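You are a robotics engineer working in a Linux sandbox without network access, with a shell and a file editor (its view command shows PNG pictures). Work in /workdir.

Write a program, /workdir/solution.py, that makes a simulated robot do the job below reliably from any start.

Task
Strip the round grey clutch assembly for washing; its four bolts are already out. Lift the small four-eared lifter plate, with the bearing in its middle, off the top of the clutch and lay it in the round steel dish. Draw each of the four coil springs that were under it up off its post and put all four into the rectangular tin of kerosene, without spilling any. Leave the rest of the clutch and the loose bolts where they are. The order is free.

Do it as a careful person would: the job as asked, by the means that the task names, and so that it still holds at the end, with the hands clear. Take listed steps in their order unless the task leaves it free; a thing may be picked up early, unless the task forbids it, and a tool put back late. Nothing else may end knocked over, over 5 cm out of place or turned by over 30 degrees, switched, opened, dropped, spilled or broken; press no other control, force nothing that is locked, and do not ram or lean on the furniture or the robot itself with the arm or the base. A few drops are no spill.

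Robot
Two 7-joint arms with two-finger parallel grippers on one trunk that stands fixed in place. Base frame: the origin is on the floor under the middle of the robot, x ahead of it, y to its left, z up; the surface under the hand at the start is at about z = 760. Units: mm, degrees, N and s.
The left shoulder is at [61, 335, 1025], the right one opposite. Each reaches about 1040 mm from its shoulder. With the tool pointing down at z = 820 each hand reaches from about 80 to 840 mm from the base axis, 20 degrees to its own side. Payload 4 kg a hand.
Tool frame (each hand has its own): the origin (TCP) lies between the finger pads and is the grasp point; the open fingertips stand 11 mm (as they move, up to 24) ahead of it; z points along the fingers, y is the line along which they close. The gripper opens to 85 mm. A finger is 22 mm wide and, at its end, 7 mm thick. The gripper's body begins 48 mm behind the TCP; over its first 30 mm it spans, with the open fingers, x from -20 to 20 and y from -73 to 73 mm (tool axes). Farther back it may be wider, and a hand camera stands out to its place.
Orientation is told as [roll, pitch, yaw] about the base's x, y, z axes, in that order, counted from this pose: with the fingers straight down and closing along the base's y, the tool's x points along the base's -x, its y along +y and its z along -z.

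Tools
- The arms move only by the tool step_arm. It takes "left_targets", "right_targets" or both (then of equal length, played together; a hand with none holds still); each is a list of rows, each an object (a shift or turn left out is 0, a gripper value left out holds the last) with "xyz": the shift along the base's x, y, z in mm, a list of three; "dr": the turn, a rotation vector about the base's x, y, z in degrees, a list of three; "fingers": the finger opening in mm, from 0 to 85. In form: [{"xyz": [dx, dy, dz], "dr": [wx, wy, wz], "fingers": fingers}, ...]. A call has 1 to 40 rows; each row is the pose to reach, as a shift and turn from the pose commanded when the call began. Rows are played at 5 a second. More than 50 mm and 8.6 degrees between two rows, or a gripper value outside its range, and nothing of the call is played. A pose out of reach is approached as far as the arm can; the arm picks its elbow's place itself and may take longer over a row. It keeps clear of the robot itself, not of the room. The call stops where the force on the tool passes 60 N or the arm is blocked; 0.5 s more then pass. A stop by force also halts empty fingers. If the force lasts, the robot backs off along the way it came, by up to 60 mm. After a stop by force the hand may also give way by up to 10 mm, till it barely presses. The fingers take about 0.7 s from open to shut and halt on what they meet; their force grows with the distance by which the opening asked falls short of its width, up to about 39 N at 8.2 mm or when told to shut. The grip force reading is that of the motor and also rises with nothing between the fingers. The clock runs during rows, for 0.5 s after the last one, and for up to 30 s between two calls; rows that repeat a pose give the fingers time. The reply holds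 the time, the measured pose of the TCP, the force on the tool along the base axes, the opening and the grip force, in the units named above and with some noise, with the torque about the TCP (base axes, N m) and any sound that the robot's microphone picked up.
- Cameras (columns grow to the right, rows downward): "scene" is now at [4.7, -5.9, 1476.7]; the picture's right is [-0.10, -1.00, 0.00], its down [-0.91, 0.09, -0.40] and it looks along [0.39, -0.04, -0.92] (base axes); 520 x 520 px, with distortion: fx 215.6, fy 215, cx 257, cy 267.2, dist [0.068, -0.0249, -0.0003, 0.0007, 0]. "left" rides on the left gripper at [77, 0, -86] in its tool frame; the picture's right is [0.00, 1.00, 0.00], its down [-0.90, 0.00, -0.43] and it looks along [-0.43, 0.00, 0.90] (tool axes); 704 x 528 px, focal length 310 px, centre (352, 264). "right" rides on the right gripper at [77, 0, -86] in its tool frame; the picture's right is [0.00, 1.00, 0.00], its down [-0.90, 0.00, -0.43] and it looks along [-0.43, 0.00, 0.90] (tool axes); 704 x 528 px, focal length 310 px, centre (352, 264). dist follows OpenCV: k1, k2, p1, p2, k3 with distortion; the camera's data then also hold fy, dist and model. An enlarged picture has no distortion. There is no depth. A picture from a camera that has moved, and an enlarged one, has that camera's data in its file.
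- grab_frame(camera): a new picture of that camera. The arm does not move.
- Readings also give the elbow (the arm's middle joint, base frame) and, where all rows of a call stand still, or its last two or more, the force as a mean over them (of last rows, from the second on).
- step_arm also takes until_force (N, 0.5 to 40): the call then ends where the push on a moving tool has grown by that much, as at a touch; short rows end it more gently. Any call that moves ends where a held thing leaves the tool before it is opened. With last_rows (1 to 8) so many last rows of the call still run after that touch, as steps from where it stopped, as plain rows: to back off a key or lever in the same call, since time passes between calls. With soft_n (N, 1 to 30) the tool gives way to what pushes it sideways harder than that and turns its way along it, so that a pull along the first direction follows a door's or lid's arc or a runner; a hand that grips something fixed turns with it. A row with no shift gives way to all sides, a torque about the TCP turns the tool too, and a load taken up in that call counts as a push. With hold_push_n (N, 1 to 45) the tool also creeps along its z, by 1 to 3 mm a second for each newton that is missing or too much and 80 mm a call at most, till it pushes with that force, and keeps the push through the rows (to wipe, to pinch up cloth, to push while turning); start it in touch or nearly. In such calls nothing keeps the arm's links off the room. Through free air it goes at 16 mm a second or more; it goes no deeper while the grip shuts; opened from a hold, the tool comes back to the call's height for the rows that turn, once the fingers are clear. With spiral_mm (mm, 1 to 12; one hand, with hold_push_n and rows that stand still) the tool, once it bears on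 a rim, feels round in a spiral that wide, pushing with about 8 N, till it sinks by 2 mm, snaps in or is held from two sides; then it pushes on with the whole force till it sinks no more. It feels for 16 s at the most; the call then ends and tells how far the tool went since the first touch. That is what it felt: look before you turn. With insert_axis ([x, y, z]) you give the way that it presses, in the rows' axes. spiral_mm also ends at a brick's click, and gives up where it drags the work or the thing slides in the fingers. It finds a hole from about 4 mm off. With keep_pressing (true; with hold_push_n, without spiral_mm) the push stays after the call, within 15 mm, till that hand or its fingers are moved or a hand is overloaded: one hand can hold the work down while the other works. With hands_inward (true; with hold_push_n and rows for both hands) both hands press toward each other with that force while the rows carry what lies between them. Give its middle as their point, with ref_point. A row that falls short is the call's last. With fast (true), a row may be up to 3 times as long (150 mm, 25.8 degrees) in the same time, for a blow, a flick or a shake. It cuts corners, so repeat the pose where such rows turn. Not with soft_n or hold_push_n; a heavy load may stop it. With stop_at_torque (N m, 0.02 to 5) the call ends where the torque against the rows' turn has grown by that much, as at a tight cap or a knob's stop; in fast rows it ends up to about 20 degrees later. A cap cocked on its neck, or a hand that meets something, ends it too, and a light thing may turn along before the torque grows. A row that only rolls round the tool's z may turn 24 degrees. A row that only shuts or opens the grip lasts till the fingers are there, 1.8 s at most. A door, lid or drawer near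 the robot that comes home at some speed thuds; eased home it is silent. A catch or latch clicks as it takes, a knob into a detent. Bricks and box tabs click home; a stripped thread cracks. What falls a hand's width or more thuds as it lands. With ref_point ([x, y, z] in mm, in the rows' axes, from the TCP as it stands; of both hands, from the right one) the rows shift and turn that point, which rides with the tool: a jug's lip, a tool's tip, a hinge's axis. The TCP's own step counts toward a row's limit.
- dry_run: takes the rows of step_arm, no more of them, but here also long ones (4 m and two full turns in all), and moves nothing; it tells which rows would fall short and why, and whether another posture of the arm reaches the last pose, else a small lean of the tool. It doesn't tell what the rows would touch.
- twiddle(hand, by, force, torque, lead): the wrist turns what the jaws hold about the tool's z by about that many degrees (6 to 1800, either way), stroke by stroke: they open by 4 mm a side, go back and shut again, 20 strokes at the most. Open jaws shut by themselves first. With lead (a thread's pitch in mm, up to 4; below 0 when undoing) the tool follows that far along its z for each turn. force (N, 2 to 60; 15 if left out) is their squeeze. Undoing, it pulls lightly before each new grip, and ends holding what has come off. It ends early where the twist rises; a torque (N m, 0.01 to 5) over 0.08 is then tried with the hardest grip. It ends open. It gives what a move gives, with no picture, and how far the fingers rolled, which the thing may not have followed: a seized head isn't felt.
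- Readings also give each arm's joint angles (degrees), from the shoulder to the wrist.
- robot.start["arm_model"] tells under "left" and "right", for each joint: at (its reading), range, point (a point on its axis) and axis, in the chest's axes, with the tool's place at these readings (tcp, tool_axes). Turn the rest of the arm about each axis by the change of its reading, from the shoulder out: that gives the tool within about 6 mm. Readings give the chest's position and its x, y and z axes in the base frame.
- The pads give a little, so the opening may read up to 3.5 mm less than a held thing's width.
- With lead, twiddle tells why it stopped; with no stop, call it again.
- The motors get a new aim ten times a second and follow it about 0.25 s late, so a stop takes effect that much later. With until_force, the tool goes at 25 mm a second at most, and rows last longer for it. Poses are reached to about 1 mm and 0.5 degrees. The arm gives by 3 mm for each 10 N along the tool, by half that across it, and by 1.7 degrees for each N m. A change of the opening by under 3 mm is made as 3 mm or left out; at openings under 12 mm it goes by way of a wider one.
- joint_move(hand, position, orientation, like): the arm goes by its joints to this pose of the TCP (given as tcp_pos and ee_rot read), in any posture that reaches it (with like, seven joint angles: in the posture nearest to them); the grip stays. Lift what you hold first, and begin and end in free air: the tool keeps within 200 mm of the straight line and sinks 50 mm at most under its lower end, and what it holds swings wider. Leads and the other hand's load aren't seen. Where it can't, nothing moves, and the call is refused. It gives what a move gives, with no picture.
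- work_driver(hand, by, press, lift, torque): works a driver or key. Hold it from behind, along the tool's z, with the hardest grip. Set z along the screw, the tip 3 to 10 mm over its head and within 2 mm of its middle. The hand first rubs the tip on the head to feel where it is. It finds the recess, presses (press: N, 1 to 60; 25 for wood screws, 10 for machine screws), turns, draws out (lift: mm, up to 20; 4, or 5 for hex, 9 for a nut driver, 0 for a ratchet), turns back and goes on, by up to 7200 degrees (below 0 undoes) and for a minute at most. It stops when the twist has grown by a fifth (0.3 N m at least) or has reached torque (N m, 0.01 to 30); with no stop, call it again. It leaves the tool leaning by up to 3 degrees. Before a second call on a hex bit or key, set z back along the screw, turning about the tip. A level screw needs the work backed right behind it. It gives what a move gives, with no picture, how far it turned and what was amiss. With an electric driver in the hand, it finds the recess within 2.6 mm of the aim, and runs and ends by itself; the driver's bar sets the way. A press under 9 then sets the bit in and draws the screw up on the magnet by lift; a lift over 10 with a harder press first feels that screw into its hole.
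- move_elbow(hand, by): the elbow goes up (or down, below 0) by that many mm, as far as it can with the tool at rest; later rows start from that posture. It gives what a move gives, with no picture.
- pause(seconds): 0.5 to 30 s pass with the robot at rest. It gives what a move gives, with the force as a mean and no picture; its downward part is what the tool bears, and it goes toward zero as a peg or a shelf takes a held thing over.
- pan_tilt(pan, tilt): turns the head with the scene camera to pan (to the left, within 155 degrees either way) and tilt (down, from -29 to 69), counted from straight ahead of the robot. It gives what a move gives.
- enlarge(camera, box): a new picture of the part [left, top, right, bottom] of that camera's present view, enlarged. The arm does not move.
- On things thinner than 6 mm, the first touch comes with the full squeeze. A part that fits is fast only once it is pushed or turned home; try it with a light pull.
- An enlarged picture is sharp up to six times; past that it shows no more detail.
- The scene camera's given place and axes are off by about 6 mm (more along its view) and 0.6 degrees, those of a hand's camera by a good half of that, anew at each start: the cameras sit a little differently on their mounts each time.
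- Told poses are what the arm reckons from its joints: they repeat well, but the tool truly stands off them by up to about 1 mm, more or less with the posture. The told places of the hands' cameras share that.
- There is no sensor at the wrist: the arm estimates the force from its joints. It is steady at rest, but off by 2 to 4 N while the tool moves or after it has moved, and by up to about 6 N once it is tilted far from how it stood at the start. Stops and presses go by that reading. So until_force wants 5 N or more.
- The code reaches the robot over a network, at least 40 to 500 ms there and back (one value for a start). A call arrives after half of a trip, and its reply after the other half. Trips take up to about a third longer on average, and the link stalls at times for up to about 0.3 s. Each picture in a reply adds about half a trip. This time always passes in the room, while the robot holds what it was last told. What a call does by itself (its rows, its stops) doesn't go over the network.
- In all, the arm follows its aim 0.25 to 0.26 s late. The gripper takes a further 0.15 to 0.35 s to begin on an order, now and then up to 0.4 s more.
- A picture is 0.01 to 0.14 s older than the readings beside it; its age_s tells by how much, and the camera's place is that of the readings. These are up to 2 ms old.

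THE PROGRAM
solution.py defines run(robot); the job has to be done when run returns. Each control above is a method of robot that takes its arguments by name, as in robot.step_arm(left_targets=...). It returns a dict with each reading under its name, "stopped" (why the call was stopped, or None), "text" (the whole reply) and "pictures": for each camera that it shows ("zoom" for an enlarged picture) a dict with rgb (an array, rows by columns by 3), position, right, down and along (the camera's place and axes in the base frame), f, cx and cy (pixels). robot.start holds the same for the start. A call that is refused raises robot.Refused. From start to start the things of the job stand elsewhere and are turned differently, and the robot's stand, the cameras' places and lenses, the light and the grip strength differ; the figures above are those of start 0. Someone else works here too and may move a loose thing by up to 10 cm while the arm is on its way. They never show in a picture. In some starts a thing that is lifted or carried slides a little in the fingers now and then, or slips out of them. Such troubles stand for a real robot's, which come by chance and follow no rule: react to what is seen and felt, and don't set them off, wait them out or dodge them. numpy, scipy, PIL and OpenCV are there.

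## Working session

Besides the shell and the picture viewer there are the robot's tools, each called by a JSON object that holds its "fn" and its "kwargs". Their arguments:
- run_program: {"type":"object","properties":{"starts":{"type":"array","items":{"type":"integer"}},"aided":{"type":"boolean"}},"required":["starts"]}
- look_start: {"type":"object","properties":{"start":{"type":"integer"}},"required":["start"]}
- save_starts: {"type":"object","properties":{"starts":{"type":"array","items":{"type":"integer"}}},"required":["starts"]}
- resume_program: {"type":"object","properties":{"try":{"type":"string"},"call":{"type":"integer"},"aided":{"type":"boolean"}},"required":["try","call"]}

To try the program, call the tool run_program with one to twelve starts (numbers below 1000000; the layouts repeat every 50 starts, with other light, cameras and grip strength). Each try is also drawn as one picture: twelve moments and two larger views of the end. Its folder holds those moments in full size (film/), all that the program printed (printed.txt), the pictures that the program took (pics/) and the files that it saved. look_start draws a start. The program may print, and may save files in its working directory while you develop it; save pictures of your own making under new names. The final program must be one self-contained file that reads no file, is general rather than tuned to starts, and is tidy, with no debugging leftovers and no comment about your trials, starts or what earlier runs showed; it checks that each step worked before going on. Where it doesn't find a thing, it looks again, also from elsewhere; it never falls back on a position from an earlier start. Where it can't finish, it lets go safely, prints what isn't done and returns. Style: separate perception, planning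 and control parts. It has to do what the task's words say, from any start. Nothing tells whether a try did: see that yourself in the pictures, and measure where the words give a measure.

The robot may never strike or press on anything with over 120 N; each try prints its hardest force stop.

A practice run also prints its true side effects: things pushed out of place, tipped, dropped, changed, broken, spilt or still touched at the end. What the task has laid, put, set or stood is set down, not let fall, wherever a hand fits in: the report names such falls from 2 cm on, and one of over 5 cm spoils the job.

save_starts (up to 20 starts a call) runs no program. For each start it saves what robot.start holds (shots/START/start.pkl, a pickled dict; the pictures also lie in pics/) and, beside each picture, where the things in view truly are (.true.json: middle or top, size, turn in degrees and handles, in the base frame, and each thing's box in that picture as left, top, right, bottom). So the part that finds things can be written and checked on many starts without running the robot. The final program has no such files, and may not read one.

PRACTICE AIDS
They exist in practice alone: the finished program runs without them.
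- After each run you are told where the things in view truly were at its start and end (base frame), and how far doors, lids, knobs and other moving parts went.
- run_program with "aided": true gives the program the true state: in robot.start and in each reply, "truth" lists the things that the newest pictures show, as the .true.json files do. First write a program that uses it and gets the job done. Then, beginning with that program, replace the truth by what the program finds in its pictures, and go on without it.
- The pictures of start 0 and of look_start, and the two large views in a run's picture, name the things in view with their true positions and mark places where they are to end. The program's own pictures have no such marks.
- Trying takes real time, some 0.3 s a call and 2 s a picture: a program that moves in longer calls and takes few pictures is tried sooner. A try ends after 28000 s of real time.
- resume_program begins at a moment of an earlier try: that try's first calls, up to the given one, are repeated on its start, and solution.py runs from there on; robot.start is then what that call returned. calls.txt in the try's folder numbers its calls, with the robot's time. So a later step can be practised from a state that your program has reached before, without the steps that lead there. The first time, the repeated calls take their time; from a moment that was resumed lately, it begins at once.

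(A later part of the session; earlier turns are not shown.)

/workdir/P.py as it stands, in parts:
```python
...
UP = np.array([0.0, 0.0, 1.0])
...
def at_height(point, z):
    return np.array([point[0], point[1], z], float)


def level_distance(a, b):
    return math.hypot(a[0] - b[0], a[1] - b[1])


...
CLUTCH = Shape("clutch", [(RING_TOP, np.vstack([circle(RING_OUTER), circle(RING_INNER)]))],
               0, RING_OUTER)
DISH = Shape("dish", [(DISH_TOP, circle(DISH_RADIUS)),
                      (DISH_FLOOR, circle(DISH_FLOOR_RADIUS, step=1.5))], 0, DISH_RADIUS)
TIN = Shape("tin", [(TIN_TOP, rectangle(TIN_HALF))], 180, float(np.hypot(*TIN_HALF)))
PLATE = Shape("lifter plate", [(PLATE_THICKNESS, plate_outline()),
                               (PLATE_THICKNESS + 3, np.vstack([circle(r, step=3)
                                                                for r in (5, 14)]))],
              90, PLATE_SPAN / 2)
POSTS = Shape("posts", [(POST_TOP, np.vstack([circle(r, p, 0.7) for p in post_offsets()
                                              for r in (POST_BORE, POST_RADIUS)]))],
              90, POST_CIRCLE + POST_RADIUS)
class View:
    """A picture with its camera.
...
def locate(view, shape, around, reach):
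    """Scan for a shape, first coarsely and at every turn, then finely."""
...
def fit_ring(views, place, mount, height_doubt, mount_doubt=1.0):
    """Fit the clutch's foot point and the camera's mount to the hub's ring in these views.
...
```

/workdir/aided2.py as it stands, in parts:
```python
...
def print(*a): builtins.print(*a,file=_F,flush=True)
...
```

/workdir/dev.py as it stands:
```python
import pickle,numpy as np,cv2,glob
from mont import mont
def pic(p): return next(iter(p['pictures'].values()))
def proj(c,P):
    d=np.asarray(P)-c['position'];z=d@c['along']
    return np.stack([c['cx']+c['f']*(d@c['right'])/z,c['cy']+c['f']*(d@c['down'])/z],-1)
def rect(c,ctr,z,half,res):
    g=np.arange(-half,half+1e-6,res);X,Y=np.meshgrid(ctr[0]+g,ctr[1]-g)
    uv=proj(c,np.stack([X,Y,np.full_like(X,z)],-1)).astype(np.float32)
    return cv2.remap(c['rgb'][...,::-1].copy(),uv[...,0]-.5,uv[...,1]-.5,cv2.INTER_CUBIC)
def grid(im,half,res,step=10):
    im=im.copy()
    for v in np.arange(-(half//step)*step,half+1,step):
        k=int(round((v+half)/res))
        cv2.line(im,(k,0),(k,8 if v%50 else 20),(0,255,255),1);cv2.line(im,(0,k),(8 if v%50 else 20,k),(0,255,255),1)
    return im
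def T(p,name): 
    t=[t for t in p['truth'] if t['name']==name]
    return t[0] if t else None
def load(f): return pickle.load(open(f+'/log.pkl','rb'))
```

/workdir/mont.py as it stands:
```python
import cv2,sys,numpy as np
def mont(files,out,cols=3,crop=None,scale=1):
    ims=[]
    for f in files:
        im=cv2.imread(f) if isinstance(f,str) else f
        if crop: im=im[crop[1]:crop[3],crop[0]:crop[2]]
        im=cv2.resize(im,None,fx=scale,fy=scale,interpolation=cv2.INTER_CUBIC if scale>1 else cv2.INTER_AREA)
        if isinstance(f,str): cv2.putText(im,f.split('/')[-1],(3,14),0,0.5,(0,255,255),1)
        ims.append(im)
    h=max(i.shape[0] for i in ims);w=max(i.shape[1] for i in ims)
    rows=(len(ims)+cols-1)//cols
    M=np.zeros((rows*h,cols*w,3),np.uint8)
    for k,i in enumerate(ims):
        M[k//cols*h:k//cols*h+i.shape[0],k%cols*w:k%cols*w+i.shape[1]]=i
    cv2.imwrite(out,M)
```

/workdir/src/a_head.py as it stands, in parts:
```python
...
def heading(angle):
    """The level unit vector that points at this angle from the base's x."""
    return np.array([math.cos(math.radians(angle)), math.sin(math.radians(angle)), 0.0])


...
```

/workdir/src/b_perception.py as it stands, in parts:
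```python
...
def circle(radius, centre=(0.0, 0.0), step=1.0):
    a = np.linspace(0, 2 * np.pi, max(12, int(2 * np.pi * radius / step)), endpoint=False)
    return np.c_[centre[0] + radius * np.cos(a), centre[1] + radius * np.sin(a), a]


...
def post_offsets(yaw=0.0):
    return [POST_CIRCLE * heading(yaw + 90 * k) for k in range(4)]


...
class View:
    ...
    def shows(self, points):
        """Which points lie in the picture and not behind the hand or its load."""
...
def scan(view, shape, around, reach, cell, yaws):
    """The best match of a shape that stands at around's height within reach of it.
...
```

```bash
cd /workdir; cat > t4.py <<'E'
from dev import load,pic,T,glob,pickle,np
from P import *
import time,sys,json,collections
from multiprocessing import Pool
def tr(L,name):
    for l in L:
        t=T(l[3],name)
        if t: return t
def calib(L):
    m={};C={}
    for h in('right','left'):
        v=[l for l in L if l[0]=='cal' and l[1]==h];c0=at_height(T(v[-1][3],'ribbed clutch hub')['centre'],760)
        vs=[View(pic(l[3]),opening=l[2][h+'_opening']) for l in v]
        C[h],m[h],e=fit_ring(vs,c0+[3,-3,0],np.zeros(6),.5)
    return m,C
def mk(l,m):
    tag,h,o,p=l;tcp=np.array(o[h+'_tcp_pos']);load=None
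    if tag in('dish','dishlow','lifted','down'): load=(tcp-14*UP,36)
    if tag in('tin','tinlow','drawn'): load=(tcp-31*UP,14)
    return View(pic(p),m[h],o[h+'_opening'],load)
def one(f):
    L=load(f);out=[]
    m,C=calib(L)
    dish=at_height(tr(L,'steel parts dish')['centre'],760);tt=tr(L,'kerosene wash tin');tin=at_height(tt['centre'],760)
    for l in L:
        tag,h,o,p=l;v=mk(l,m)
        if h=='right' and tag in('dish','dishlow','released'):
            r=locate(v,DISH,dish+[20,20,0],130);out.append(('dish@'+tag,r.score,level_distance(r.place,dish),0))
        if h=='left' and tag in('tin','tinlow','released','endtin'):
            r=locate(v,TIN,tin+[20,20,0],130);out.append(('tin@'+tag,r.score,level_distance(r.place,tin),abs((r.yaw-tt['yaw']+90)%180-90)))
        if h=='right' and tag in('cal','hover'):
            r=locate(v,PLATE,C[h]+40*UP,8);out.append(('plate@'+tag,r.score,level_distance(r.place,C[h]),abs(r.yaw%90-45)))
            r=locate(v,POSTS,C[h],3);out.append(('FALSEposts@'+tag,r.score,level_distance(r.place,C[h]),abs(r.yaw%90-45)))
        if h=='right' and tag=='released':
            t=T(p,'clutch lifter plate')
            r=locate(v,PLATE,dish+14*UP,40);out.append(('plate@dish',r.score,level_distance(r.place,np.array(t['centre'])+[0,1,0]),0))
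        if h=='right' and tag=='dish':
            r=locate(v,PLATE,dish+14*UP,40);out.append(('FALSEplate@dish',r.score,0,0))
        if h=='left' and tag in('cal','hover','endclutch'):
            c=at_height(T(p,'ribbed clutch hub')['centre'],760)
            r=locate(v,CLUTCH,c+[20,20,0],130);out.append(('clutch@'+tag,r.score,level_distance(r.place,c),0))
            q,_,e=fit_ring([v],r.place,m[h],.5,.01);out.append(('ring@'+tag,e,level_distance(q,c),abs(q[2]-760)))
            r=locate(v,POSTS,q,2);out.append(('posts@'+tag,r.score,level_distance(r.place,q),abs(r.yaw%90-45)))
            r=locate(v,PLATE,q+40*UP,8);out.append(('FALSEplate@'+tag,r.score,0,0))
    return out
RUNS=sorted(glob.glob('runs/005_*')+[f'runs/004_start{i}' for i in(0,1,3,4,5)])
if __name__=='__main__':
    cv2.setNumThreads(1);D=collections.defaultdict(list)
    for o in Pool(2).imap(one,RUNS):
        for k,*v in o: D[k].append(v)
    for k,v in D.items():
        v=np.array(v);print(f'{k:22s} n={len(v):3d} score {v[:,0].min():.2f} {np.median(v[:,0]):.2f} {v[:,0].max():.2f}  err {np.median(v[:,1]):.1f} {v[:,1].max():.1f}  yaw {v[:,2].max():.1f}')
E
time python3 t4.py
```

```text
plate@cal              n= 51 score 0.74 0.80 0.83  err 0.0 0.6  yaw 0.6
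FALSEposts@cal         n= 51 score 0.38 0.45 0.63  err 0.8 1.8  yaw 2.3
plate@hover            n= 17 score 0.62 0.70 0.73  err 0.4 0.9  yaw 0.6
FALSEposts@hover       n= 17 score 0.31 0.34 0.36  err 2.7 3.6  yaw 2.3
dish@dish              n= 17 score 0.74 0.83 0.87  err 1.4 2.2  yaw 0.0
FALSEplate@dish        n= 17 score 0.17 0.21 0.25  err 0.0 0.0  yaw 0.0
dish@dishlow           n= 17 score 0.60 0.70 0.75  err 1.5 2.2  yaw 0.0
dish@released          n= 17 score 0.73 0.81 0.84  err 1.3 2.5  yaw 0.0
plate@dish             n= 17 score 0.71 0.76 0.84  err 1.2 1.5  yaw 0.0
clutch@cal             n= 51 score 0.95 0.97 0.98  err 1.0 1.6  yaw 0.0
ring@cal               n= 51 score 0.04 0.17 0.46  err 0.8 1.4  yaw 0.3
posts@cal              n= 51 score 0.72 0.80 0.90  err 0.3 0.5  yaw 0.8
FALSEplate@cal         n= 51 score 0.25 0.29 0.45  err 0.0 0.0  yaw 0.0
clutch@hover           n= 68 score 0.67 0.96 0.98  err 0.6 1.9  yaw 0.0
ring@hover             n= 68 score 0.02 0.27 0.51  err 0.8 1.7  yaw 0.4
posts@hover            n= 68 score 0.62 0.79 0.87  err 0.3 0.8  yaw 1.3
FALSEplate@hover       n= 68 score 0.20 0.30 0.41  err 0.0 0.0  yaw 0.0
tin@tin                n= 68 score 0.46 0.96 0.99  err 1.9 47.9  yaw 79.9
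tin@tinlow             n= 68 score 0.71 0.87 0.94  err 1.4 36.7  yaw 89.1
tin@released           n= 68 score 0.76 0.90 0.95  err 1.4 17.0  yaw 1.2
clutch@endclutch       n= 17 score 0.95 0.97 0.98  err 0.6 1.6  yaw 0.0
ring@endclutch         n= 17 score 0.04 0.20 0.47  err 0.8 1.4  yaw 0.2
posts@endclutch        n= 17 score 0.82 0.85 0.89  err 0.3 0.4  yaw 0.8
FALSEplate@endclutch   n= 17 score 0.20 0.22 0.30  err 0.0 0.0  yaw 0.0
tin@endtin             n= 17 score 0.92 0.96 0.98  err 1.8 3.3  yaw 1.0
real	1m21.760s
user	2m31.042s
sys	0m2.859s
```

```bash
cd /workdir; cat > t5.py <<'E'
from t4 import *
COIL=Shape("coil",[(38,np.vstack([circle(6.3,step=.7),circle(8.5,step=.7)]))],0,9)
def one(f):
    L=load(f);out=[]
    m,C=calib(L)
    for l in L:
        tag,h,o,p=l;v=mk(l,m)
        if h=='left' and tag in('cal','endclutch','hover'):
            c=at_height(T(p,'ribbed clutch hub')['centre'],760)
            q,_,e=fit_ring([v],c,m[h],.5,.01)
            S=[t['centre'] for t in p['truth'] if t['name']=='worn clutch spring']
            for d in post_offsets(45):
                if not v.shows(np.array([q+d+40*UP+10*heading(a) for a in range(0,360,45)])).all(): continue
                has=any(level_distance(s,q+d)<4 for s in S)
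                r=scan(v,COIL,q+d,1.2,.4,[0])
                out.append((f'{tag}{has}',r.score))
    return out
if __name__=='__main__':
    cv2.setNumThreads(1);D=collections.defaultdict(list)
    for o in Pool(2).imap(one,RUNS):
        for k,v in o: D[k].append(v)
    for k,v in D.items(): print(k,len(v),np.percentile(v,[0,2,10,50,90,98,100]).round(2))
E
python3 t5.py
```

```text
calTrue 204 [0.71 0.73 0.76 0.85 0.93 0.96 0.97]
hoverTrue 105 [0.57 0.63 0.66 0.77 0.87 0.91 0.92]
hoverFalse 43 [0.04 0.05 0.07 0.15 0.24 0.34 0.36]
endclutchFalse 64 [0.19 0.2  0.24 0.32 0.39 0.42 0.44]
endclutchTrue 4 [0.84 0.84 0.85 0.88 0.92 0.93 0.93]
```

```bash
cd /workdir && ls && ls src && cat src/a_head.py && cat src/b_perception.py
```

```text
P.py
aided2.py
ana.py
ana2.py
base.py
dev.py
m1.png
m2.png
m3.png
mont.py
pics
runs
shots
solution.py
src
start0
summ.py
t1.py
t2.py
t3.py
t4.py
t5.py
a_head.py
b_perception.py
"""Strip a clutch: the lifter plate goes into the steel dish, the four springs into the tin.

Units are mm, degrees and N; places are in the robot's base frame.
"""
import math
from collections import namedtuple

import cv2
import numpy as np
from scipy.ndimage import map_coordinates
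from scipy.optimize import least_squares, minimize
from scipy.spatial.transform import Rotation

# ======================================================================================
# The parts. Heights count from the bench.
# ======================================================================================

NOMINAL_BENCH = 760.0

RING_TOP, RING_OUTER, RING_INNER = 31.0, 56.0, 37.4      # the bright top ring of the hub
POST_TOP, POST_CIRCLE, POST_RADIUS, POST_BORE = 40.0, 26.0, 5.0, 2.6
EAR_RADIUS, EAR_BORE, PLATE_DISC, PLATE_THICKNESS = 9.7, 3.2, 22.5, 4.0
PLATE_SPAN = 2 * (POST_CIRCLE + EAR_RADIUS)
SPRING_COUNT, SPRING_LENGTH, SPRING_RADIUS, COIL_RADIUS = 4, 28.0, 8.5, 7.4
SPRING_SEAT = 11.0
DISH_TOP, DISH_RADIUS, DISH_FLOOR, DISH_FLOOR_RADIUS = 42.0, 74.5, 14.0, 62.5
TIN_TOP, TIN_FLOOR, TIN_HALF = 75.0, 4.0, np.array([103.5, 83.5])

UP = np.array([0.0, 0.0, 1.0])


def heading(angle):
    """The level unit vector that points at this angle from the base's x."""
    return np.array([math.cos(math.radians(angle)), math.sin(math.radians(angle)), 0.0])


def bearing(vector):
    return math.degrees(math.atan2(vector[1], vector[0]))


def at_height(point, z):
    return np.array([point[0], point[1], z], float)


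def level_distance(a, b):
    return math.hypot(a[0] - b[0], a[1] - b[1])


def nearest_equivalent(angle, period, wanted):
    """Of the angles a whole number of periods from this one, the nearest to the wanted."""
    return angle + period * round((wanted - angle) / period)


# ======================================================================================
# Perception
# ======================================================================================

# A shape is a set of level edge curves; a curve is rows of x, y and the angle of the normal.
Shape = namedtuple("Shape", "name layers period radius")
Sighting = namedtuple("Sighting", "place yaw score")


def circle(radius, centre=(0.0, 0.0), step=1.0):
    a = np.linspace(0, 2 * np.pi, max(12, int(2 * np.pi * radius / step)), endpoint=False)
    return np.c_[centre[0] + radius * np.cos(a), centre[1] + radius * np.sin(a), a]


def rectangle(half, corner=8.0):
    sides = []
    for sign in (-1, 1):
        x = np.arange(corner - half[0], half[0] - corner)
        y = np.arange(corner - half[1], half[1] - corner)
        sides.append(np.c_[x, np.full_like(x, sign * half[1]), np.full_like(x, np.pi / 2)])
        sides.append(np.c_[np.full_like(y, sign * half[0]), y, np.zeros_like(y)])
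    return np.vstack(sides)


def post_offsets(yaw=0.0):
    return [POST_CIRCLE * heading(yaw + 90 * k) for k in range(4)]


def plate_outline():
    ears = np.array(post_offsets())[:, :2]
    disc = circle(PLATE_DISC)
    curves = [disc[np.linalg.norm(disc[:, None, :2] - ears, axis=2).min(1) > EAR_RADIUS + 1]]
    for ear in ears:
        rim = circle(EAR_RADIUS, ear)
        curves.append(rim[np.linalg.norm(rim[:, :2], axis=1) > PLATE_DISC + 1])
        curves.append(circle(EAR_BORE, ear))
    return np.vstack(curves)


CLUTCH = Shape("clutch", [(RING_TOP, np.vstack([circle(RING_OUTER), circle(RING_INNER)]))],
               0, RING_OUTER)
DISH = Shape("dish", [(DISH_TOP, circle(DISH_RADIUS)),
                      (DISH_FLOOR, circle(DISH_FLOOR_RADIUS, step=1.5))], 0, DISH_RADIUS)
TIN = Shape("tin", [(TIN_TOP, rectangle(TIN_HALF))], 180, float(np.hypot(*TIN_HALF)))
PLATE = Shape("lifter plate", [(PLATE_THICKNESS, plate_outline()),
                               (PLATE_THICKNESS + 3, np.vstack([circle(r, step=3)
                                                                for r in (5, 14)]))],
              90, PLATE_SPAN / 2)
POSTS = Shape("posts", [(POST_TOP, np.vstack([circle(r, p, 0.7) for p in post_offsets()
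                                              for r in (POST_BORE, POST_RADIUS)]))],
              90, POST_CIRCLE + POST_RADIUS)


class View:
    """A picture with its camera.

    mount corrects the told camera by a shift and a turn in the camera's own axes.
    opening is that of the fingers in a hand camera's picture; load is (centre, radius)
    of what they hold.
    """

    def __init__(self, picture, mount=np.zeros(6), opening=None, load=None):
        self.picture, self.opening, self.load = picture, opening, load
        self.shade = np.log(picture["rgb"].astype(np.float32).mean(2) + 12.0)
        self.set_mount(mount)

    def set_mount(self, mount):
        p = self.picture
        told = np.array([p["right"], p["down"], p["along"]], float)
        self.origin = np.asarray(p["position"], float) + mount[:3] @ told
        self.axes = Rotation.from_rotvec(mount[3:], degrees=True).as_matrix() @ told

    def rays(self, points):
        """The points' directions as (right, down) per unit of depth."""
        local = (np.asarray(points) - self.origin) @ self.axes.T
        return local[..., :2] / np.maximum(local[..., 2:], 1e-3)

    def pixels(self, points):
        """Columns and rows, counted from the middle of the first pixel."""
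        p, xy = self.picture, self.rays(points)
        if p.get("dist") is not None:
            k1, k2, p1, p2, k3 = p["dist"]
            x, y = xy[..., 0], xy[..., 1]
            r2 = np.minimum(x * x + y * y, 3.0)
            k = 1 + r2 * (k1 + r2 * (k2 + r2 * k3))
            xy = np.stack([x * k + 2 * p1 * x * y + p2 * (r2 + 2 * x * x),
                           y * k + p1 * (r2 + 2 * y * y) + 2 * p2 * x * y], -1)
        return xy * [p["f"], p.get("fy", p["f"])] + [p["cx"] - 0.5, p["cy"] - 0.5]

    def shows(self, points):
        """Which points lie in the picture and not behind the hand or its load."""
        uv, (rows, columns) = self.pixels(points), self.shade.shape
        shown = np.all((uv > 2) & (uv < [columns - 3, rows - 3]), axis=-1)
        if self.opening is None:
            return shown
        xy = self.rays(points)
        side, down = np.abs(xy[..., 0]), xy[..., 1]
        finger = self.opening / 230
        ahead = down < 0.07 + 0.06 * finger + 0.45 * np.maximum(0, side - finger - 0.14)
        between = (side < finger - 0.05) & (down < 0.55)
        shown &= ahead | between
        if self.load is not None:
            centre, radius = self.load
            spread = radius / np.linalg.norm(centre - self.origin)
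            shown &= np.linalg.norm(xy - self.rays(centre), axis=-1) > 1.25 * spread
        return shown

    def footprint(self, point):
        """The size of a pixel at this point."""
        return float(np.linalg.norm(point - self.origin)) / self.picture["f"]

    def top_view(self, centre, cells, cell):
        """The level plane through centre as seen from above (x along the columns), and
        which of its cells are shown."""
        line = (np.arange(cells) - (cells - 1) / 2) * cell
        grid = np.stack(np.broadcast_arrays(line[None], line[:, None], 0.0), -1) + centre
        uv = self.pixels(grid).astype(np.float32)
        shade = self.shade
        thinning = cell / self.footprint(centre)
        if thinning > 1.3:
            shade = cv2.GaussianBlur(shade, (0, 0), 0.45 * thinning)
        flat = cv2.remap(shade, uv, None, cv2.INTER_CUBIC, borderMode=cv2.BORDER_REPLICATE)
        return flat, self.shows(grid)


def edge_field(shade, blur=0.9, faint=0.02):
    """Edge directions as doubled-angle vectors: of length 1 on a clear edge, whichever
    side is the brighter, and of length 0 on a plain surface."""
    smooth = cv2.GaussianBlur(shade, (0, 0), blur)
    gx = cv2.Sobel(smooth, cv2.CV_32F, 1, 0, scale=0.125)
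    gy = cv2.Sobel(smooth, cv2.CV_32F, 0, 1, scale=0.125)
    strength = gx * gx + gy * gy + faint ** 2
    return np.dstack([(gx * gx - gy * gy) / strength, 2 * gx * gy / strength])


def stencil(curve, yaw, half, cell):
    """The curve, turned by yaw, drawn as doubled-angle vectors and as point counts."""
    turn = math.radians(yaw)
    xy = (curve[:, 0] + 1j * curve[:, 1]) * np.exp(1j * turn) / cell + half * (1 + 1j)
    angle = 2 * (curve[:, 2] + turn)
    values = np.c_[np.cos(angle), np.sin(angle), np.ones(len(curve))]
    drawn = np.zeros((2 * half + 1, 2 * half + 1, 3), np.float32)
    column, row = np.floor(xy.real).astype(int), np.floor(xy.imag).astype(int)
    for dc, dr in ((0, 0), (0, 1), (1, 0), (1, 1)):
        share = (1 - np.abs(xy.real - column - dc)) * (1 - np.abs(xy.imag - row - dr))
        np.add.at(drawn, (row + dr, column + dc), values * share[:, None])
    return np.ascontiguousarray(drawn[..., :2]), np.ascontiguousarray(drawn[..., 2])


def scan(view, shape, around, reach, cell, yaws):
    """The best match of a shape that stands at around's height within reach of it.
    The score is the share of the shape's edges that the picture bears out."""
    half, steps = int(shape.radius / cell) + 2, int(math.ceil(reach / cell))
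    cells = 2 * (half + steps) + 1
    detail = int(np.clip(round(cell / view.footprint(around)), 1, 3))
    planes = []
    for height, _ in shape.layers:
        flat, shown = view.top_view(around + height * UP, cells * detail, cell / detail)
        coarseness = max(1.0, view.footprint(around) * detail / cell)
        shown = shown.astype(np.float32)
        field = edge_field(flat, 0.8 * coarseness, 0.02 / coarseness) * shown[..., None]
        planes.append([cv2.resize(m, (cells, cells), interpolation=cv2.INTER_AREA)
                       for m in (field, shown)])
    points = sum(len(curve) for _, curve in shape.layers)
    best = Sighting(around, 0.0, -1.0)
    for yaw in yaws:
        agreed = visible = 0
        for (_, curve), (field, shown) in zip(shape.layers, planes):
            normals, counts = stencil(curve, yaw, half, cell)
            agreed = agreed + cv2.matchTemplate(field, normals, cv2.TM_CCORR)
            visible = visible + cv2.matchTemplate(shown, counts, cv2.TM_CCORR)
        scores = agreed / np.maximum(visible, 0.6 * points)
        row, column = np.unravel_index(np.argmax(scores), scores.shape)
        if scores[row, column] > best.score:
            shift = np.array([column - steps, row - steps, 0]) * cell
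            best = Sighting(around + shift, float(yaw), float(scores[row, column]))
    return best


def locate(view, shape, around, reach):
    """Scan for a shape, first coarsely and at every turn, then finely."""
    cell = shape.radius / 40
    step = math.degrees(1.5 * cell / shape.radius)
    yaws = np.arange(0, shape.period, step) if shape.period else [0.0]
    rough = scan(view, shape, around, reach, cell, yaws)
    yaws = rough.yaw + np.linspace(-step, step, 7) if shape.period else [0.0]
    return scan(view, shape, rough.place, 1.5 * cell, cell / 2.5, yaws)


def ring_edges(view, centre, radius, sign, reach):
    """Where the picture shows this edge of the ring, sought within reach along the radii.
    sign is 1 if the bright side is the inner one. Gives directions, pixels and normals."""
    a = np.linspace(0, 2 * np.pi, 90, endpoint=False)
    out = np.c_[np.cos(a), np.sin(a), np.zeros_like(a)]
    out = out[view.shows(centre + (radius + reach) * out) & view.shows(centre + radius * out)]
    offsets = np.arange(-reach, reach, view.footprint(centre) / 2)
    uv = view.pixels(centre + out[:, None] * (radius + offsets)[:, None])
    smooth = cv2.GaussianBlur(view.shade, (0, 0), 0.8)
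    shades = map_coordinates(smooth, [uv[..., 1], uv[..., 0]], order=1)
    peak = np.argmax(-sign * np.gradient(shades, axis=1), axis=1)
    along = view.pixels(centre + radius * out + np.cross(UP, out)) \
        - view.pixels(centre + radius * out)
    normals = along[:, ::-1] * [1, -1] / np.linalg.norm(along, axis=1, keepdims=True)
    return out, uv[np.arange(len(out)), peak], normals


def fit_ring(views, place, mount, height_doubt, mount_doubt=1.0):
    """Fit the clutch's foot point and the camera's mount to the hub's ring in these views.
    Gives both and the median misfit in pixels."""
    start = np.r_[place, mount]
    doubt = np.r_[1e3, 1e3, height_doubt, np.array([3, 3, 4, 0.35, 0.35, 0.35]) * mount_doubt]

    def misfits(state, edges):
        for view in views:
            view.set_mount(state[3:])
        centre = state[:3] + RING_TOP * UP
        return np.concatenate([((view.pixels(centre + radius * out) - uv) * normals).sum(1)
                               for view, radius, (out, uv, normals) in edges])

    def cost(state, edges, scale):
        error = misfits(state, edges)
        tempered = np.sign(error) * np.sqrt(np.log1p((error / scale) ** 2))
        return np.r_[0.25 * tempered, (state - start) / doubt]

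    state = start
    for reach, scale in ((10, 4.0), (5, 1.5), (2, 0.5)):
        for view in views:
            view.set_mount(state[3:])
        edges = [(view, radius, ring_edges(view, state[:3] + RING_TOP * UP, radius, sign, reach))
                 for view in views for radius, sign in ((RING_OUTER, 1), (RING_INNER, -1))]
        state = least_squares(cost, state, args=(edges, scale)).x
    error = np.abs(misfits(state, edges))
    return state[:3], state[3:], float(np.median(error)) if len(error) > 60 else math.inf
```

```bash
cd /workdir && cat aided2.py && cat dev.py && cat mont.py
```

```text
import numpy as np, pickle, builtins
_F=open('log.txt','w')
def print(*a): builtins.print(*a,file=_F,flush=True)
from scipy.spatial.transform import Rotation as Rot
def rot_of(rpy): return Rot.from_euler('xyz',rpy,degrees=True)
class A:
    def __init__(s,robot,h):
        s.r=robot;s.h=h;s.take(robot.start)
    def take(s,o):
        h=s.h
        s.p=np.array(o[h+'_tcp_pos']);s.R=rot_of(o[h+'_ee_rot']);s.w=o[h+'_opening'];s.o=o
    def show(s,tag=''):
        o=s.o;h=s.h
        print(tag,o['clock'],o[h+'_tcp_pos'],o[h+'_ee_rot'],'F',o[h+'_wrist_force'],'w',o[h+'_opening'],o[h+'_finger_force'],[l[:150] for l in o['text'].split('\n') if not l.startswith(('left','right','clock','chest','head'))])
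    def go(s,p,rpy=(0,0,0),f=None,step=40,hold=0,**k):
        p=np.array(p,float);R=rpy if isinstance(rpy,Rot) else s.lean(p,rpy[2])
        d=p-s.p;w=(R*s.R.inv()).as_rotvec(degrees=True)
        n=int(min(40-hold,max(1,np.ceil(np.linalg.norm(d)/step),np.ceil(np.linalg.norm(w)/8))))
        rows=[dict(xyz=(d*min(i,n)/n).tolist(),dr=(w*min(i,n)/n).tolist()) for i in range(1,n+1+hold)]
        if f is not None:
            for r in rows:r['fingers']=f
        o=s.r.step_arm(**{s.h+'_targets':rows},**k)
        s.take(o);s.show('go')
        return o
    def lean(s,p,yaw):
        S=np.array([60,330 if s.h=='left' else -330,1025.]);u=p-S;u[2]=0;u/=np.linalg.norm(u)
        for a in np.arange(0,40,.5):
            R=Rot.from_rotvec(np.cross(u,[0,0,1])*a,degrees=True)*rot_of((0,0,yaw))
            if np.linalg.norm(p+R.apply([0,0,309.5])-S)<724: break
        return R
    def grip(s,f,n=2):
        o=s.r.step_arm(**{s.h+'_targets':[dict(fingers=f)]*n});s.take(o);s.show('grip');return o
    def snap(s,box=None):
        if box is None: return s.r.grab_frame(camera=s.h)
        return s.r.enlarge(camera=s.h,box=box)
def things(o,name): return [t for t in o['truth'] if t['name']==name]
def tip(w): return 24.3-57.15*(1-np.sqrt(1-((w/2-5)/57.15)**2))
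K={}
LOG=[]
def look(a,tag,box=None):
    o=a.snap(box)
    LOG.append((tag,a.h,a.o,o))
    for t in o['truth']:
        if t['name'] in('clutch lifter plate','kerosene wash tin','parts dish','ribbed clutch hub'): K[t['name']]=t
    print('   ',tag,[(t['name'][-6:],t['centre'],t['yaw'],t['tilt']) for t in o['truth'] if t['name'] in('clutch lifter plate','worn clutch spring','kerosene wash tin','steel parts dish','clutch pressure plate')])
    return o
def dirv(yaw): return np.array([np.cos(np.radians(yaw)),np.sin(np.radians(yaw)),0])
def run(robot):
    a=A(robot,'right');b=A(robot,'left')
    b.go([540,300,1100]);a.go([540,-280,1100])
    look(a,'survey');look(b,'survey')
    c=np.array(K['ribbed clutch hub']['centre']);c[2]=0
    a.go(c+dirv(-45)*50+[0,0,960],(0,0,-45));look(a,'cal')
    a.go(c+dirv(-135)*30+[0,0,870],(0,0,-135));look(a,'cal')
    a.go(c+dirv(-45)*30+[0,0,870],(0,0,-45));look(a,'cal')
    c=np.array(K['ribbed clutch hub']['centre']);c[2]=0
    a.go(c+[0,0,835],(0,0,-45));look(a,'hover')
    a.go(c+[0,0,810],(0,0,-45),step=10)
    a.go(c+[0,0,790],(0,0,-45),step=1.5,until_force=6)
    ring=a.p[2]-tip(85)
    a.go(c+[0,0,ring+8+tip(70)],(0,0,-45))
    a.grip(0);look(a,'gripped')
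    a.go(a.p+[0,0,15],(0,0,-45),step=4);look(a,'lift')
    a.go(c+[0,0,880],(0,0,-45),step=20);look(a,'lifted')
    d=np.array(K['parts dish']['top']);d[2]=0
    a.go(d+dirv(-45)*30+[0,0,900],(0,0,-45),step=25);look(a,'dish')
    d=np.array(K['parts dish']['top']);d[2]=0
    a.go(d+[0,0,840],(0,0,-45),step=25);look(a,'dishlow')
    d=np.array(K['parts dish']['top']);d[2]=0
    a.go(d+[0,0,840],(0,0,-45),step=25)
    a.go(d+[0,0,803],(0,0,-45),step=15)
    a.go(d+[0,0,775],(0,0,-45),step=1.5,until_force=6)
    look(a,'down')
    a.grip(85)
    a.go(d+dirv(-45)*0+[0,0,850],(0,0,-45),step=20)
    a.go(d+dirv(-45)*40+[0,0,920],(0,0,-45),step=25);look(a,'released')
    a.go([480,-330,1050],(0,0,-45))
    b.go(c+dirv(45)*50+[0,0,960],(0,0,45));look(b,'cal')
    b.go(c+dirv(45)*30+[0,0,870],(0,0,45));look(b,'cal')
    b.go(c+dirv(135)*30+[0,0,870],(0,0,135));look(b,'cal')
    for i,(az,yaw) in enumerate(((135,135),(-45,135),(45,135),(-135,135))):
        c=np.array(K['ribbed clutch hub']['centre']);c[2]=0
        s=c+26*dirv(az);R=(0,0,yaw)
        b.go(s+[0,0,900],R,f=30)
        R=b.lean(s+[0,0,852],yaw)
        b.go(s+[0,0,845],R,step=20);look(b,'hover')
        b.go(s+[0,0,821],R,step=10)
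        b.go(s+[0,0,805],R,step=1.5,until_force=6)
        b.go([s[0],s[1],b.p[2]+1.5],R)
        b.grip(0)
        b.go(b.p+[0,0,36],R,step=4);look(b,'drawn')
        R=(0,0,yaw)
        b.go(s+[0,0,900],R,step=20)
        def spot():
            t=K['kerosene wash tin'];q=np.array(t['centre']);q[2]=0
            return q,q+dirv(t['yaw'])*(25 if i%2 else -25)+dirv(t['yaw']+90)*(22 if i//2 else -22)
        q,p=spot()
        b.go(q+dirv(yaw)*40+[0,0,960],R,step=25);look(b,'tin')
        q,p=spot()
        b.go(p+[0,0,895],R,step=25);look(b,'tinlow')
        q,p=spot()
        b.go(p+[0,0,895],R,step=25)
        b.go(p+[0,0,822],R,step=15)
        b.go(p+[0,0,790],R,step=1.5,until_force=5)
        b.grip(30)
        b.go(p+[0,0,900],R,step=20);look(b,'released')
    b.go(c+dirv(45)*30+[0,0,900],(0,0,45),f=85);look(b,'endclutch')
    b.go(q+dirv(45)*50+[0,0,960],(0,0,45));look(b,'endtin')
    pickle.dump(LOG,open('log.pkl','wb'))
import pickle,numpy as np,cv2,glob
from mont import mont
def pic(p): return next(iter(p['pictures'].values()))
def proj(c,P):
    d=np.asarray(P)-c['position'];z=d@c['along']
    return np.stack([c['cx']+c['f']*(d@c['right'])/z,c['cy']+c['f']*(d@c['down'])/z],-1)
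def rect(c,ctr,z,half,res):
    g=np.arange(-half,half+1e-6,res);X,Y=np.meshgrid(ctr[0]+g,ctr[1]-g)
    uv=proj(c,np.stack([X,Y,np.full_like(X,z)],-1)).astype(np.float32)
    return cv2.remap(c['rgb'][...,::-1].copy(),uv[...,0]-.5,uv[...,1]-.5,cv2.INTER_CUBIC)
def grid(im,half,res,step=10):
    im=im.copy()
    for v in np.arange(-(half//step)*step,half+1,step):
        k=int(round((v+half)/res))
        cv2.line(im,(k,0),(k,8 if v%50 else 20),(0,255,255),1);cv2.line(im,(0,k),(8 if v%50 else 20,k),(0,255,255),1)
    return im
def T(p,name): 
    t=[t for t in p['truth'] if t['name']==name]
    return t[0] if t else None
def load(f): return pickle.load(open(f+'/log.pkl','rb'))
import cv2,sys,numpy as np
def mont(files,out,cols=3,crop=None,scale=1):
    ims=[]
    for f in files:
        im=cv2.imread(f) if isinstance(f,str) else f
        if crop: im=im[crop[1]:crop[3],crop[0]:crop[2]]
        im=cv2.resize(im,None,fx=scale,fy=scale,interpolation=cv2.INTER_CUBIC if scale>1 else cv2.INTER_AREA)
        if isinstance(f,str): cv2.putText(im,f.split('/')[-1],(3,14),0,0.5,(0,255,255),1)
        ims.append(im)
    h=max(i.shape[0] for i in ims);w=max(i.shape[1] for i in ims)
    rows=(len(ims)+cols-1)//cols
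    M=np.zeros((rows*h,cols*w,3),np.uint8)
    for k,i in enumerate(ims):
        M[k//cols*h:k//cols*h+i.shape[0],k%cols*w:k%cols*w+i.shape[1]]=i
    cv2.imwrite(out,M)
```

```bash
cd /workdir && cat t4.py && cat t5.py && ls runs && ls runs/005_start2 runs/005_start2/pics | head -70
```

```text
from dev import load,pic,T,glob,pickle,np
from P import *
import time,sys,json,collections
from multiprocessing import Pool
def tr(L,name):
    for l in L:
        t=T(l[3],name)
        if t: return t
def calib(L):
    m={};C={}
    for h in('right','left'):
        v=[l for l in L if l[0]=='cal' and l[1]==h];c0=at_height(T(v[-1][3],'ribbed clutch hub')['centre'],760)
        vs=[View(pic(l[3]),opening=l[2][h+'_opening']) for l in v]
        C[h],m[h],e=fit_ring(vs,c0+[3,-3,0],np.zeros(6),.5)
    return m,C
def mk(l,m):
    tag,h,o,p=l;tcp=np.array(o[h+'_tcp_pos']);load=None
    if tag in('dish','dishlow','lifted','down'): load=(tcp-14*UP,36)
    if tag in('tin','tinlow','drawn'): load=(tcp-31*UP,14)
    return View(pic(p),m[h],o[h+'_opening'],load)
def one(f):
    L=load(f);out=[]
    m,C=calib(L)
    dish=at_height(tr(L,'steel parts dish')['centre'],760);tt=tr(L,'kerosene wash tin');tin=at_height(tt['centre'],760)
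    for l in L:
        tag,h,o,p=l;v=mk(l,m)
        if h=='right' and tag in('dish','dishlow','released'):
            r=locate(v,DISH,dish+[20,20,0],130);out.append(('dish@'+tag,r.score,level_distance(r.place,dish),0))
        if h=='left' and tag in('tin','tinlow','released','endtin'):
            r=locate(v,TIN,tin+[20,20,0],130);out.append(('tin@'+tag,r.score,level_distance(r.place,tin),abs((r.yaw-tt['yaw']+90)%180-90)))
        if h=='right' and tag in('cal','hover'):
            r=locate(v,PLATE,C[h]+40*UP,8);out.append(('plate@'+tag,r.score,level_distance(r.place,C[h]),abs(r.yaw%90-45)))
            r=locate(v,POSTS,C[h],3);out.append(('FALSEposts@'+tag,r.score,level_distance(r.place,C[h]),abs(r.yaw%90-45)))
        if h=='right' and tag=='released':
            t=T(p,'clutch lifter plate')
            r=locate(v,PLATE,dish+14*UP,40);out.append(('plate@dish',r.score,level_distance(r.place,np.array(t['centre'])+[0,1,0]),0))
        if h=='right' and tag=='dish':
            r=locate(v,PLATE,dish+14*UP,40);out.append(('FALSEplate@dish',r.score,0,0))
        if h=='left' and tag in('cal','hover','endclutch'):
            c=at_height(T(p,'ribbed clutch hub')['centre'],760)
            r=locate(v,CLUTCH,c+[20,20,0],130);out.append(('clutch@'+tag,r.score,level_distance(r.place,c),0))
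            q,_,e=fit_ring([v],r.place,m[h],.5,.01);out.append(('ring@'+tag,e,level_distance(q,c),abs(q[2]-760)))
            r=locate(v,POSTS,q,2);out.append(('posts@'+tag,r.score,level_distance(r.place,q),abs(r.yaw%90-45)))
            r=locate(v,PLATE,q+40*UP,8);out.append(('FALSEplate@'+tag,r.score,0,0))
    return out
RUNS=sorted(glob.glob('runs/005_*')+[f'runs/004_start{i}' for i in(0,1,3,4,5)])
if __name__=='__main__':
    cv2.setNumThreads(1);D=collections.defaultdict(list)
    for o in Pool(2).imap(one,RUNS):
        for k,*v in o: D[k].append(v)
    for k,v in D.items():
        v=np.array(v);print(f'{k:22s} n={len(v):3d} score {v[:,0].min():.2f} {np.median(v[:,0]):.2f} {v[:,0].max():.2f}  err {np.median(v[:,1]):.1f} {v[:,1].max():.1f}  yaw {v[:,2].max():.1f}')
from t4 import *
COIL=Shape("coil",[(38,np.vstack([circle(6.3,step=.7),circle(8.5,step=.7)]))],0,9)
def one(f):
    L=load(f);out=[]
    m,C=calib(L)
    for l in L:
        tag,h,o,p=l;v=mk(l,m)
        if h=='left' and tag in('cal','endclutch','hover'):
            c=at_height(T(p,'ribbed clutch hub')['centre'],760)
            q,_,e=fit_ring([v],c,m[h],.5,.01)
            S=[t['centre'] for t in p['truth'] if t['name']=='worn clutch spring']
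            for d in post_offsets(45):
                if not v.shows(np.array([q+d+40*UP+10*heading(a) for a in range(0,360,45)])).all(): continue
                has=any(level_distance(s,q+d)<4 for s in S)
                r=scan(v,COIL,q+d,1.2,.4,[0])
                out.append((f'{tag}{has}',r.score))
    return out
if __name__=='__main__':
    cv2.setNumThreads(1);D=collections.defaultdict(list)
    for o in Pool(2).imap(one,RUNS):
        for k,v in o: D[k].append(v)
    for k,v in D.items(): print(k,len(v),np.percentile(v,[0,2,10,50,90,98,100]).round(2))
002_start0
003_start0
004_start0
004_start1
004_start2
004_start3
004_start4
004_start5
005_start10
005_start11
005_start12
005_start13
005_start14
005_start15
005_start16
005_start2
005_start6
005_start7
005_start8
005_start9
runs/005_start2:
calls.txt
film
film.png
log.pkl
log.txt
pics
printed.txt
solution.py

runs/005_start2/pics:
000_left.json
000_left.png
000_right.json
000_right.png
000_scene.json
000_scene.png
003_right.json
003_right.png
004_left.json
004_left.png
007_right.json
007_right.png
009_right.json
009_right.png
012_right.json
012_right.png
014_right.json
014_right.png
020_right.json
020_right.png
023_right.json
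023_right.png
025_right.json
025_right.png
028_right.json
028_right.png
030_right.json
030_right.png
035_right.json
035_right.png
039_right.json
039_right.png
043_left.json
043_left.png
045_left.json
045_left.png
048_left.json
048_left.png
051_left.json
051_left.png
059_left.json
059_left.png
063_left.json
063_left.png
065_left.json
065_left.png
072_left.json
072_left.png
076_left.json
076_left.png
084_left.json
084_left.png
087_left.json
087_left.png
090_left.json
090_left.png
097_left.json
097_left.png
101_left.json
```

View /workdir/start0/pics/000_scene.png

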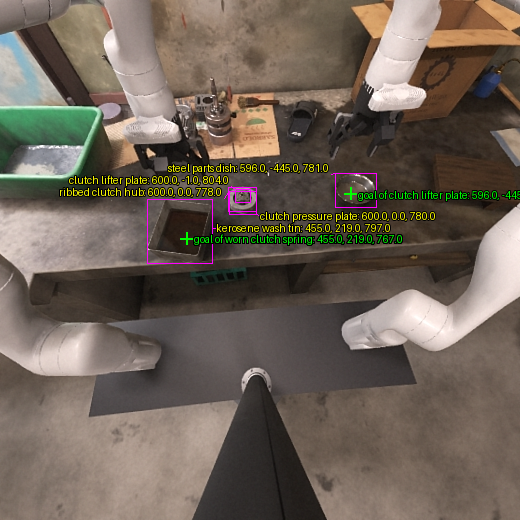

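```bash
cd /workdir && cat > t6.py <<'E'
from dev import *
L=load('runs/005_start2')
print([(i,l[0]) for i,l in enumerate(L)])
ims=[]
for i,l in enumerate(L):
    if l[0] in('endclutch','endtin') or (l[0] in('drawn','tin') and len(ims)<2):
        ims.append(pic(l[3])['rgb'][...,::-1].copy())
        print(l[0],[(t['centre'],t['tilt']) for t in l[3]['truth'] if t['name']=='worn clutch spring'])
mont(ims,'m1.png',2)
print(L[-1][2]['text'])
print(L[-1][2].keys())
E
python3 t6.py
```

```text
[(0, 'survey'), (1, 'survey'), (2, 'cal'), (3, 'cal'), (4, 'cal'), (5, 'hover'), (6, 'gripped'), (7, 'lift'), (8, 'lifted'), (9, 'dish'), (10, 'dishlow'), (11, 'down'), (12, 'released'), (13, 'cal'), (14, 'cal'), (15, 'cal'), (16, 'hover'), (17, 'drawn'), (18, 'tin'), (19, 'tinlow'), (20, 'released'), (21, 'hover'), (22, 'drawn'), (23, 'tin'), (24, 'tinlow'), (25, 'released'), (26, 'hover'), (27, 'drawn'), (28, 'tin'), (29, 'tinlow'), (30, 'released'), (31, 'hover'), (32, 'drawn'), (33, 'tin'), (34, 'tinlow'), (35, 'released'), (36, 'endclutch'), (37, 'endtin')]
drawn [([668.0, -19.0, 785.0], 0), ([668.0, 18.0, 785.0], 0), ([632.0, 19.0, 822.0], 1), ([632.0, -19.0, 785.0], 0)]
tin [([560.0, 363.0, 930.0], 1)]
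endclutch [([634.0, 105.0, 774.0], 0)]
endtin []
clock: 182.0
left_tcp_pos: [624.5, 368.2, 961.0]
left_ee_rot: [-0.3, 0.0, 44.9]
left_wrist_force: [0.5, -0.3, 0.5]
left_ft_torque: [-0.05, 0.01, -0.03]
left_opening: 85.2
left_finger_force: 0.1
left_joint angles: [-15.4, 40.6, -22.8, 66.3, 14.9, 75.6, 129.1]
left_elbow: [321.0, 407.8, 1346.0]
right_tcp_pos: [480.0, -330.0, 1049.5]
right_ee_rot: [0.0, -0.2, -45.3]
right_wrist_force: [0.0, 0.0, -2.1]
right_ft_torque: [0.17, -0.19, -0.1]
right_opening: 85.2
right_finger_force: 0.1
right_joint angles: [-20.3, 17.9, -27.8, 86.7, 8.6, 77.4, 126.5]
right_elbow: [176.9, -380.0, 1426.1]
left joints allow a turn about the tool's z of: [60.0, -340.0]
chest position: [0.1, -0.2, 1024.8]
chest axes: [[1.0, 0.0001, 0.0], [-0.0001, 1.0, 0.0], [0.0, 0.0, 1.0]]
head pan, tilt: [9.1, 59.1]
dict_keys(['stopped', 'text', 'clock', 'left_tcp_pos', 'left_ee_rot', 'left_wrist_force', 'left_ft_torque', 'left_opening', 'left_finger_force', 'left_joint angles', 'left_elbow', 'right_tcp_pos', 'right_ee_rot', 'right_wrist_force', 'right_ft_torque', 'right_opening', 'right_finger_force', 'right_joint angles', 'right_elbow', "left joints allow a turn about the tool's z of", 'chest position', 'chest axes', 'head pan, tilt', 'truth', 'pictures'])
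```

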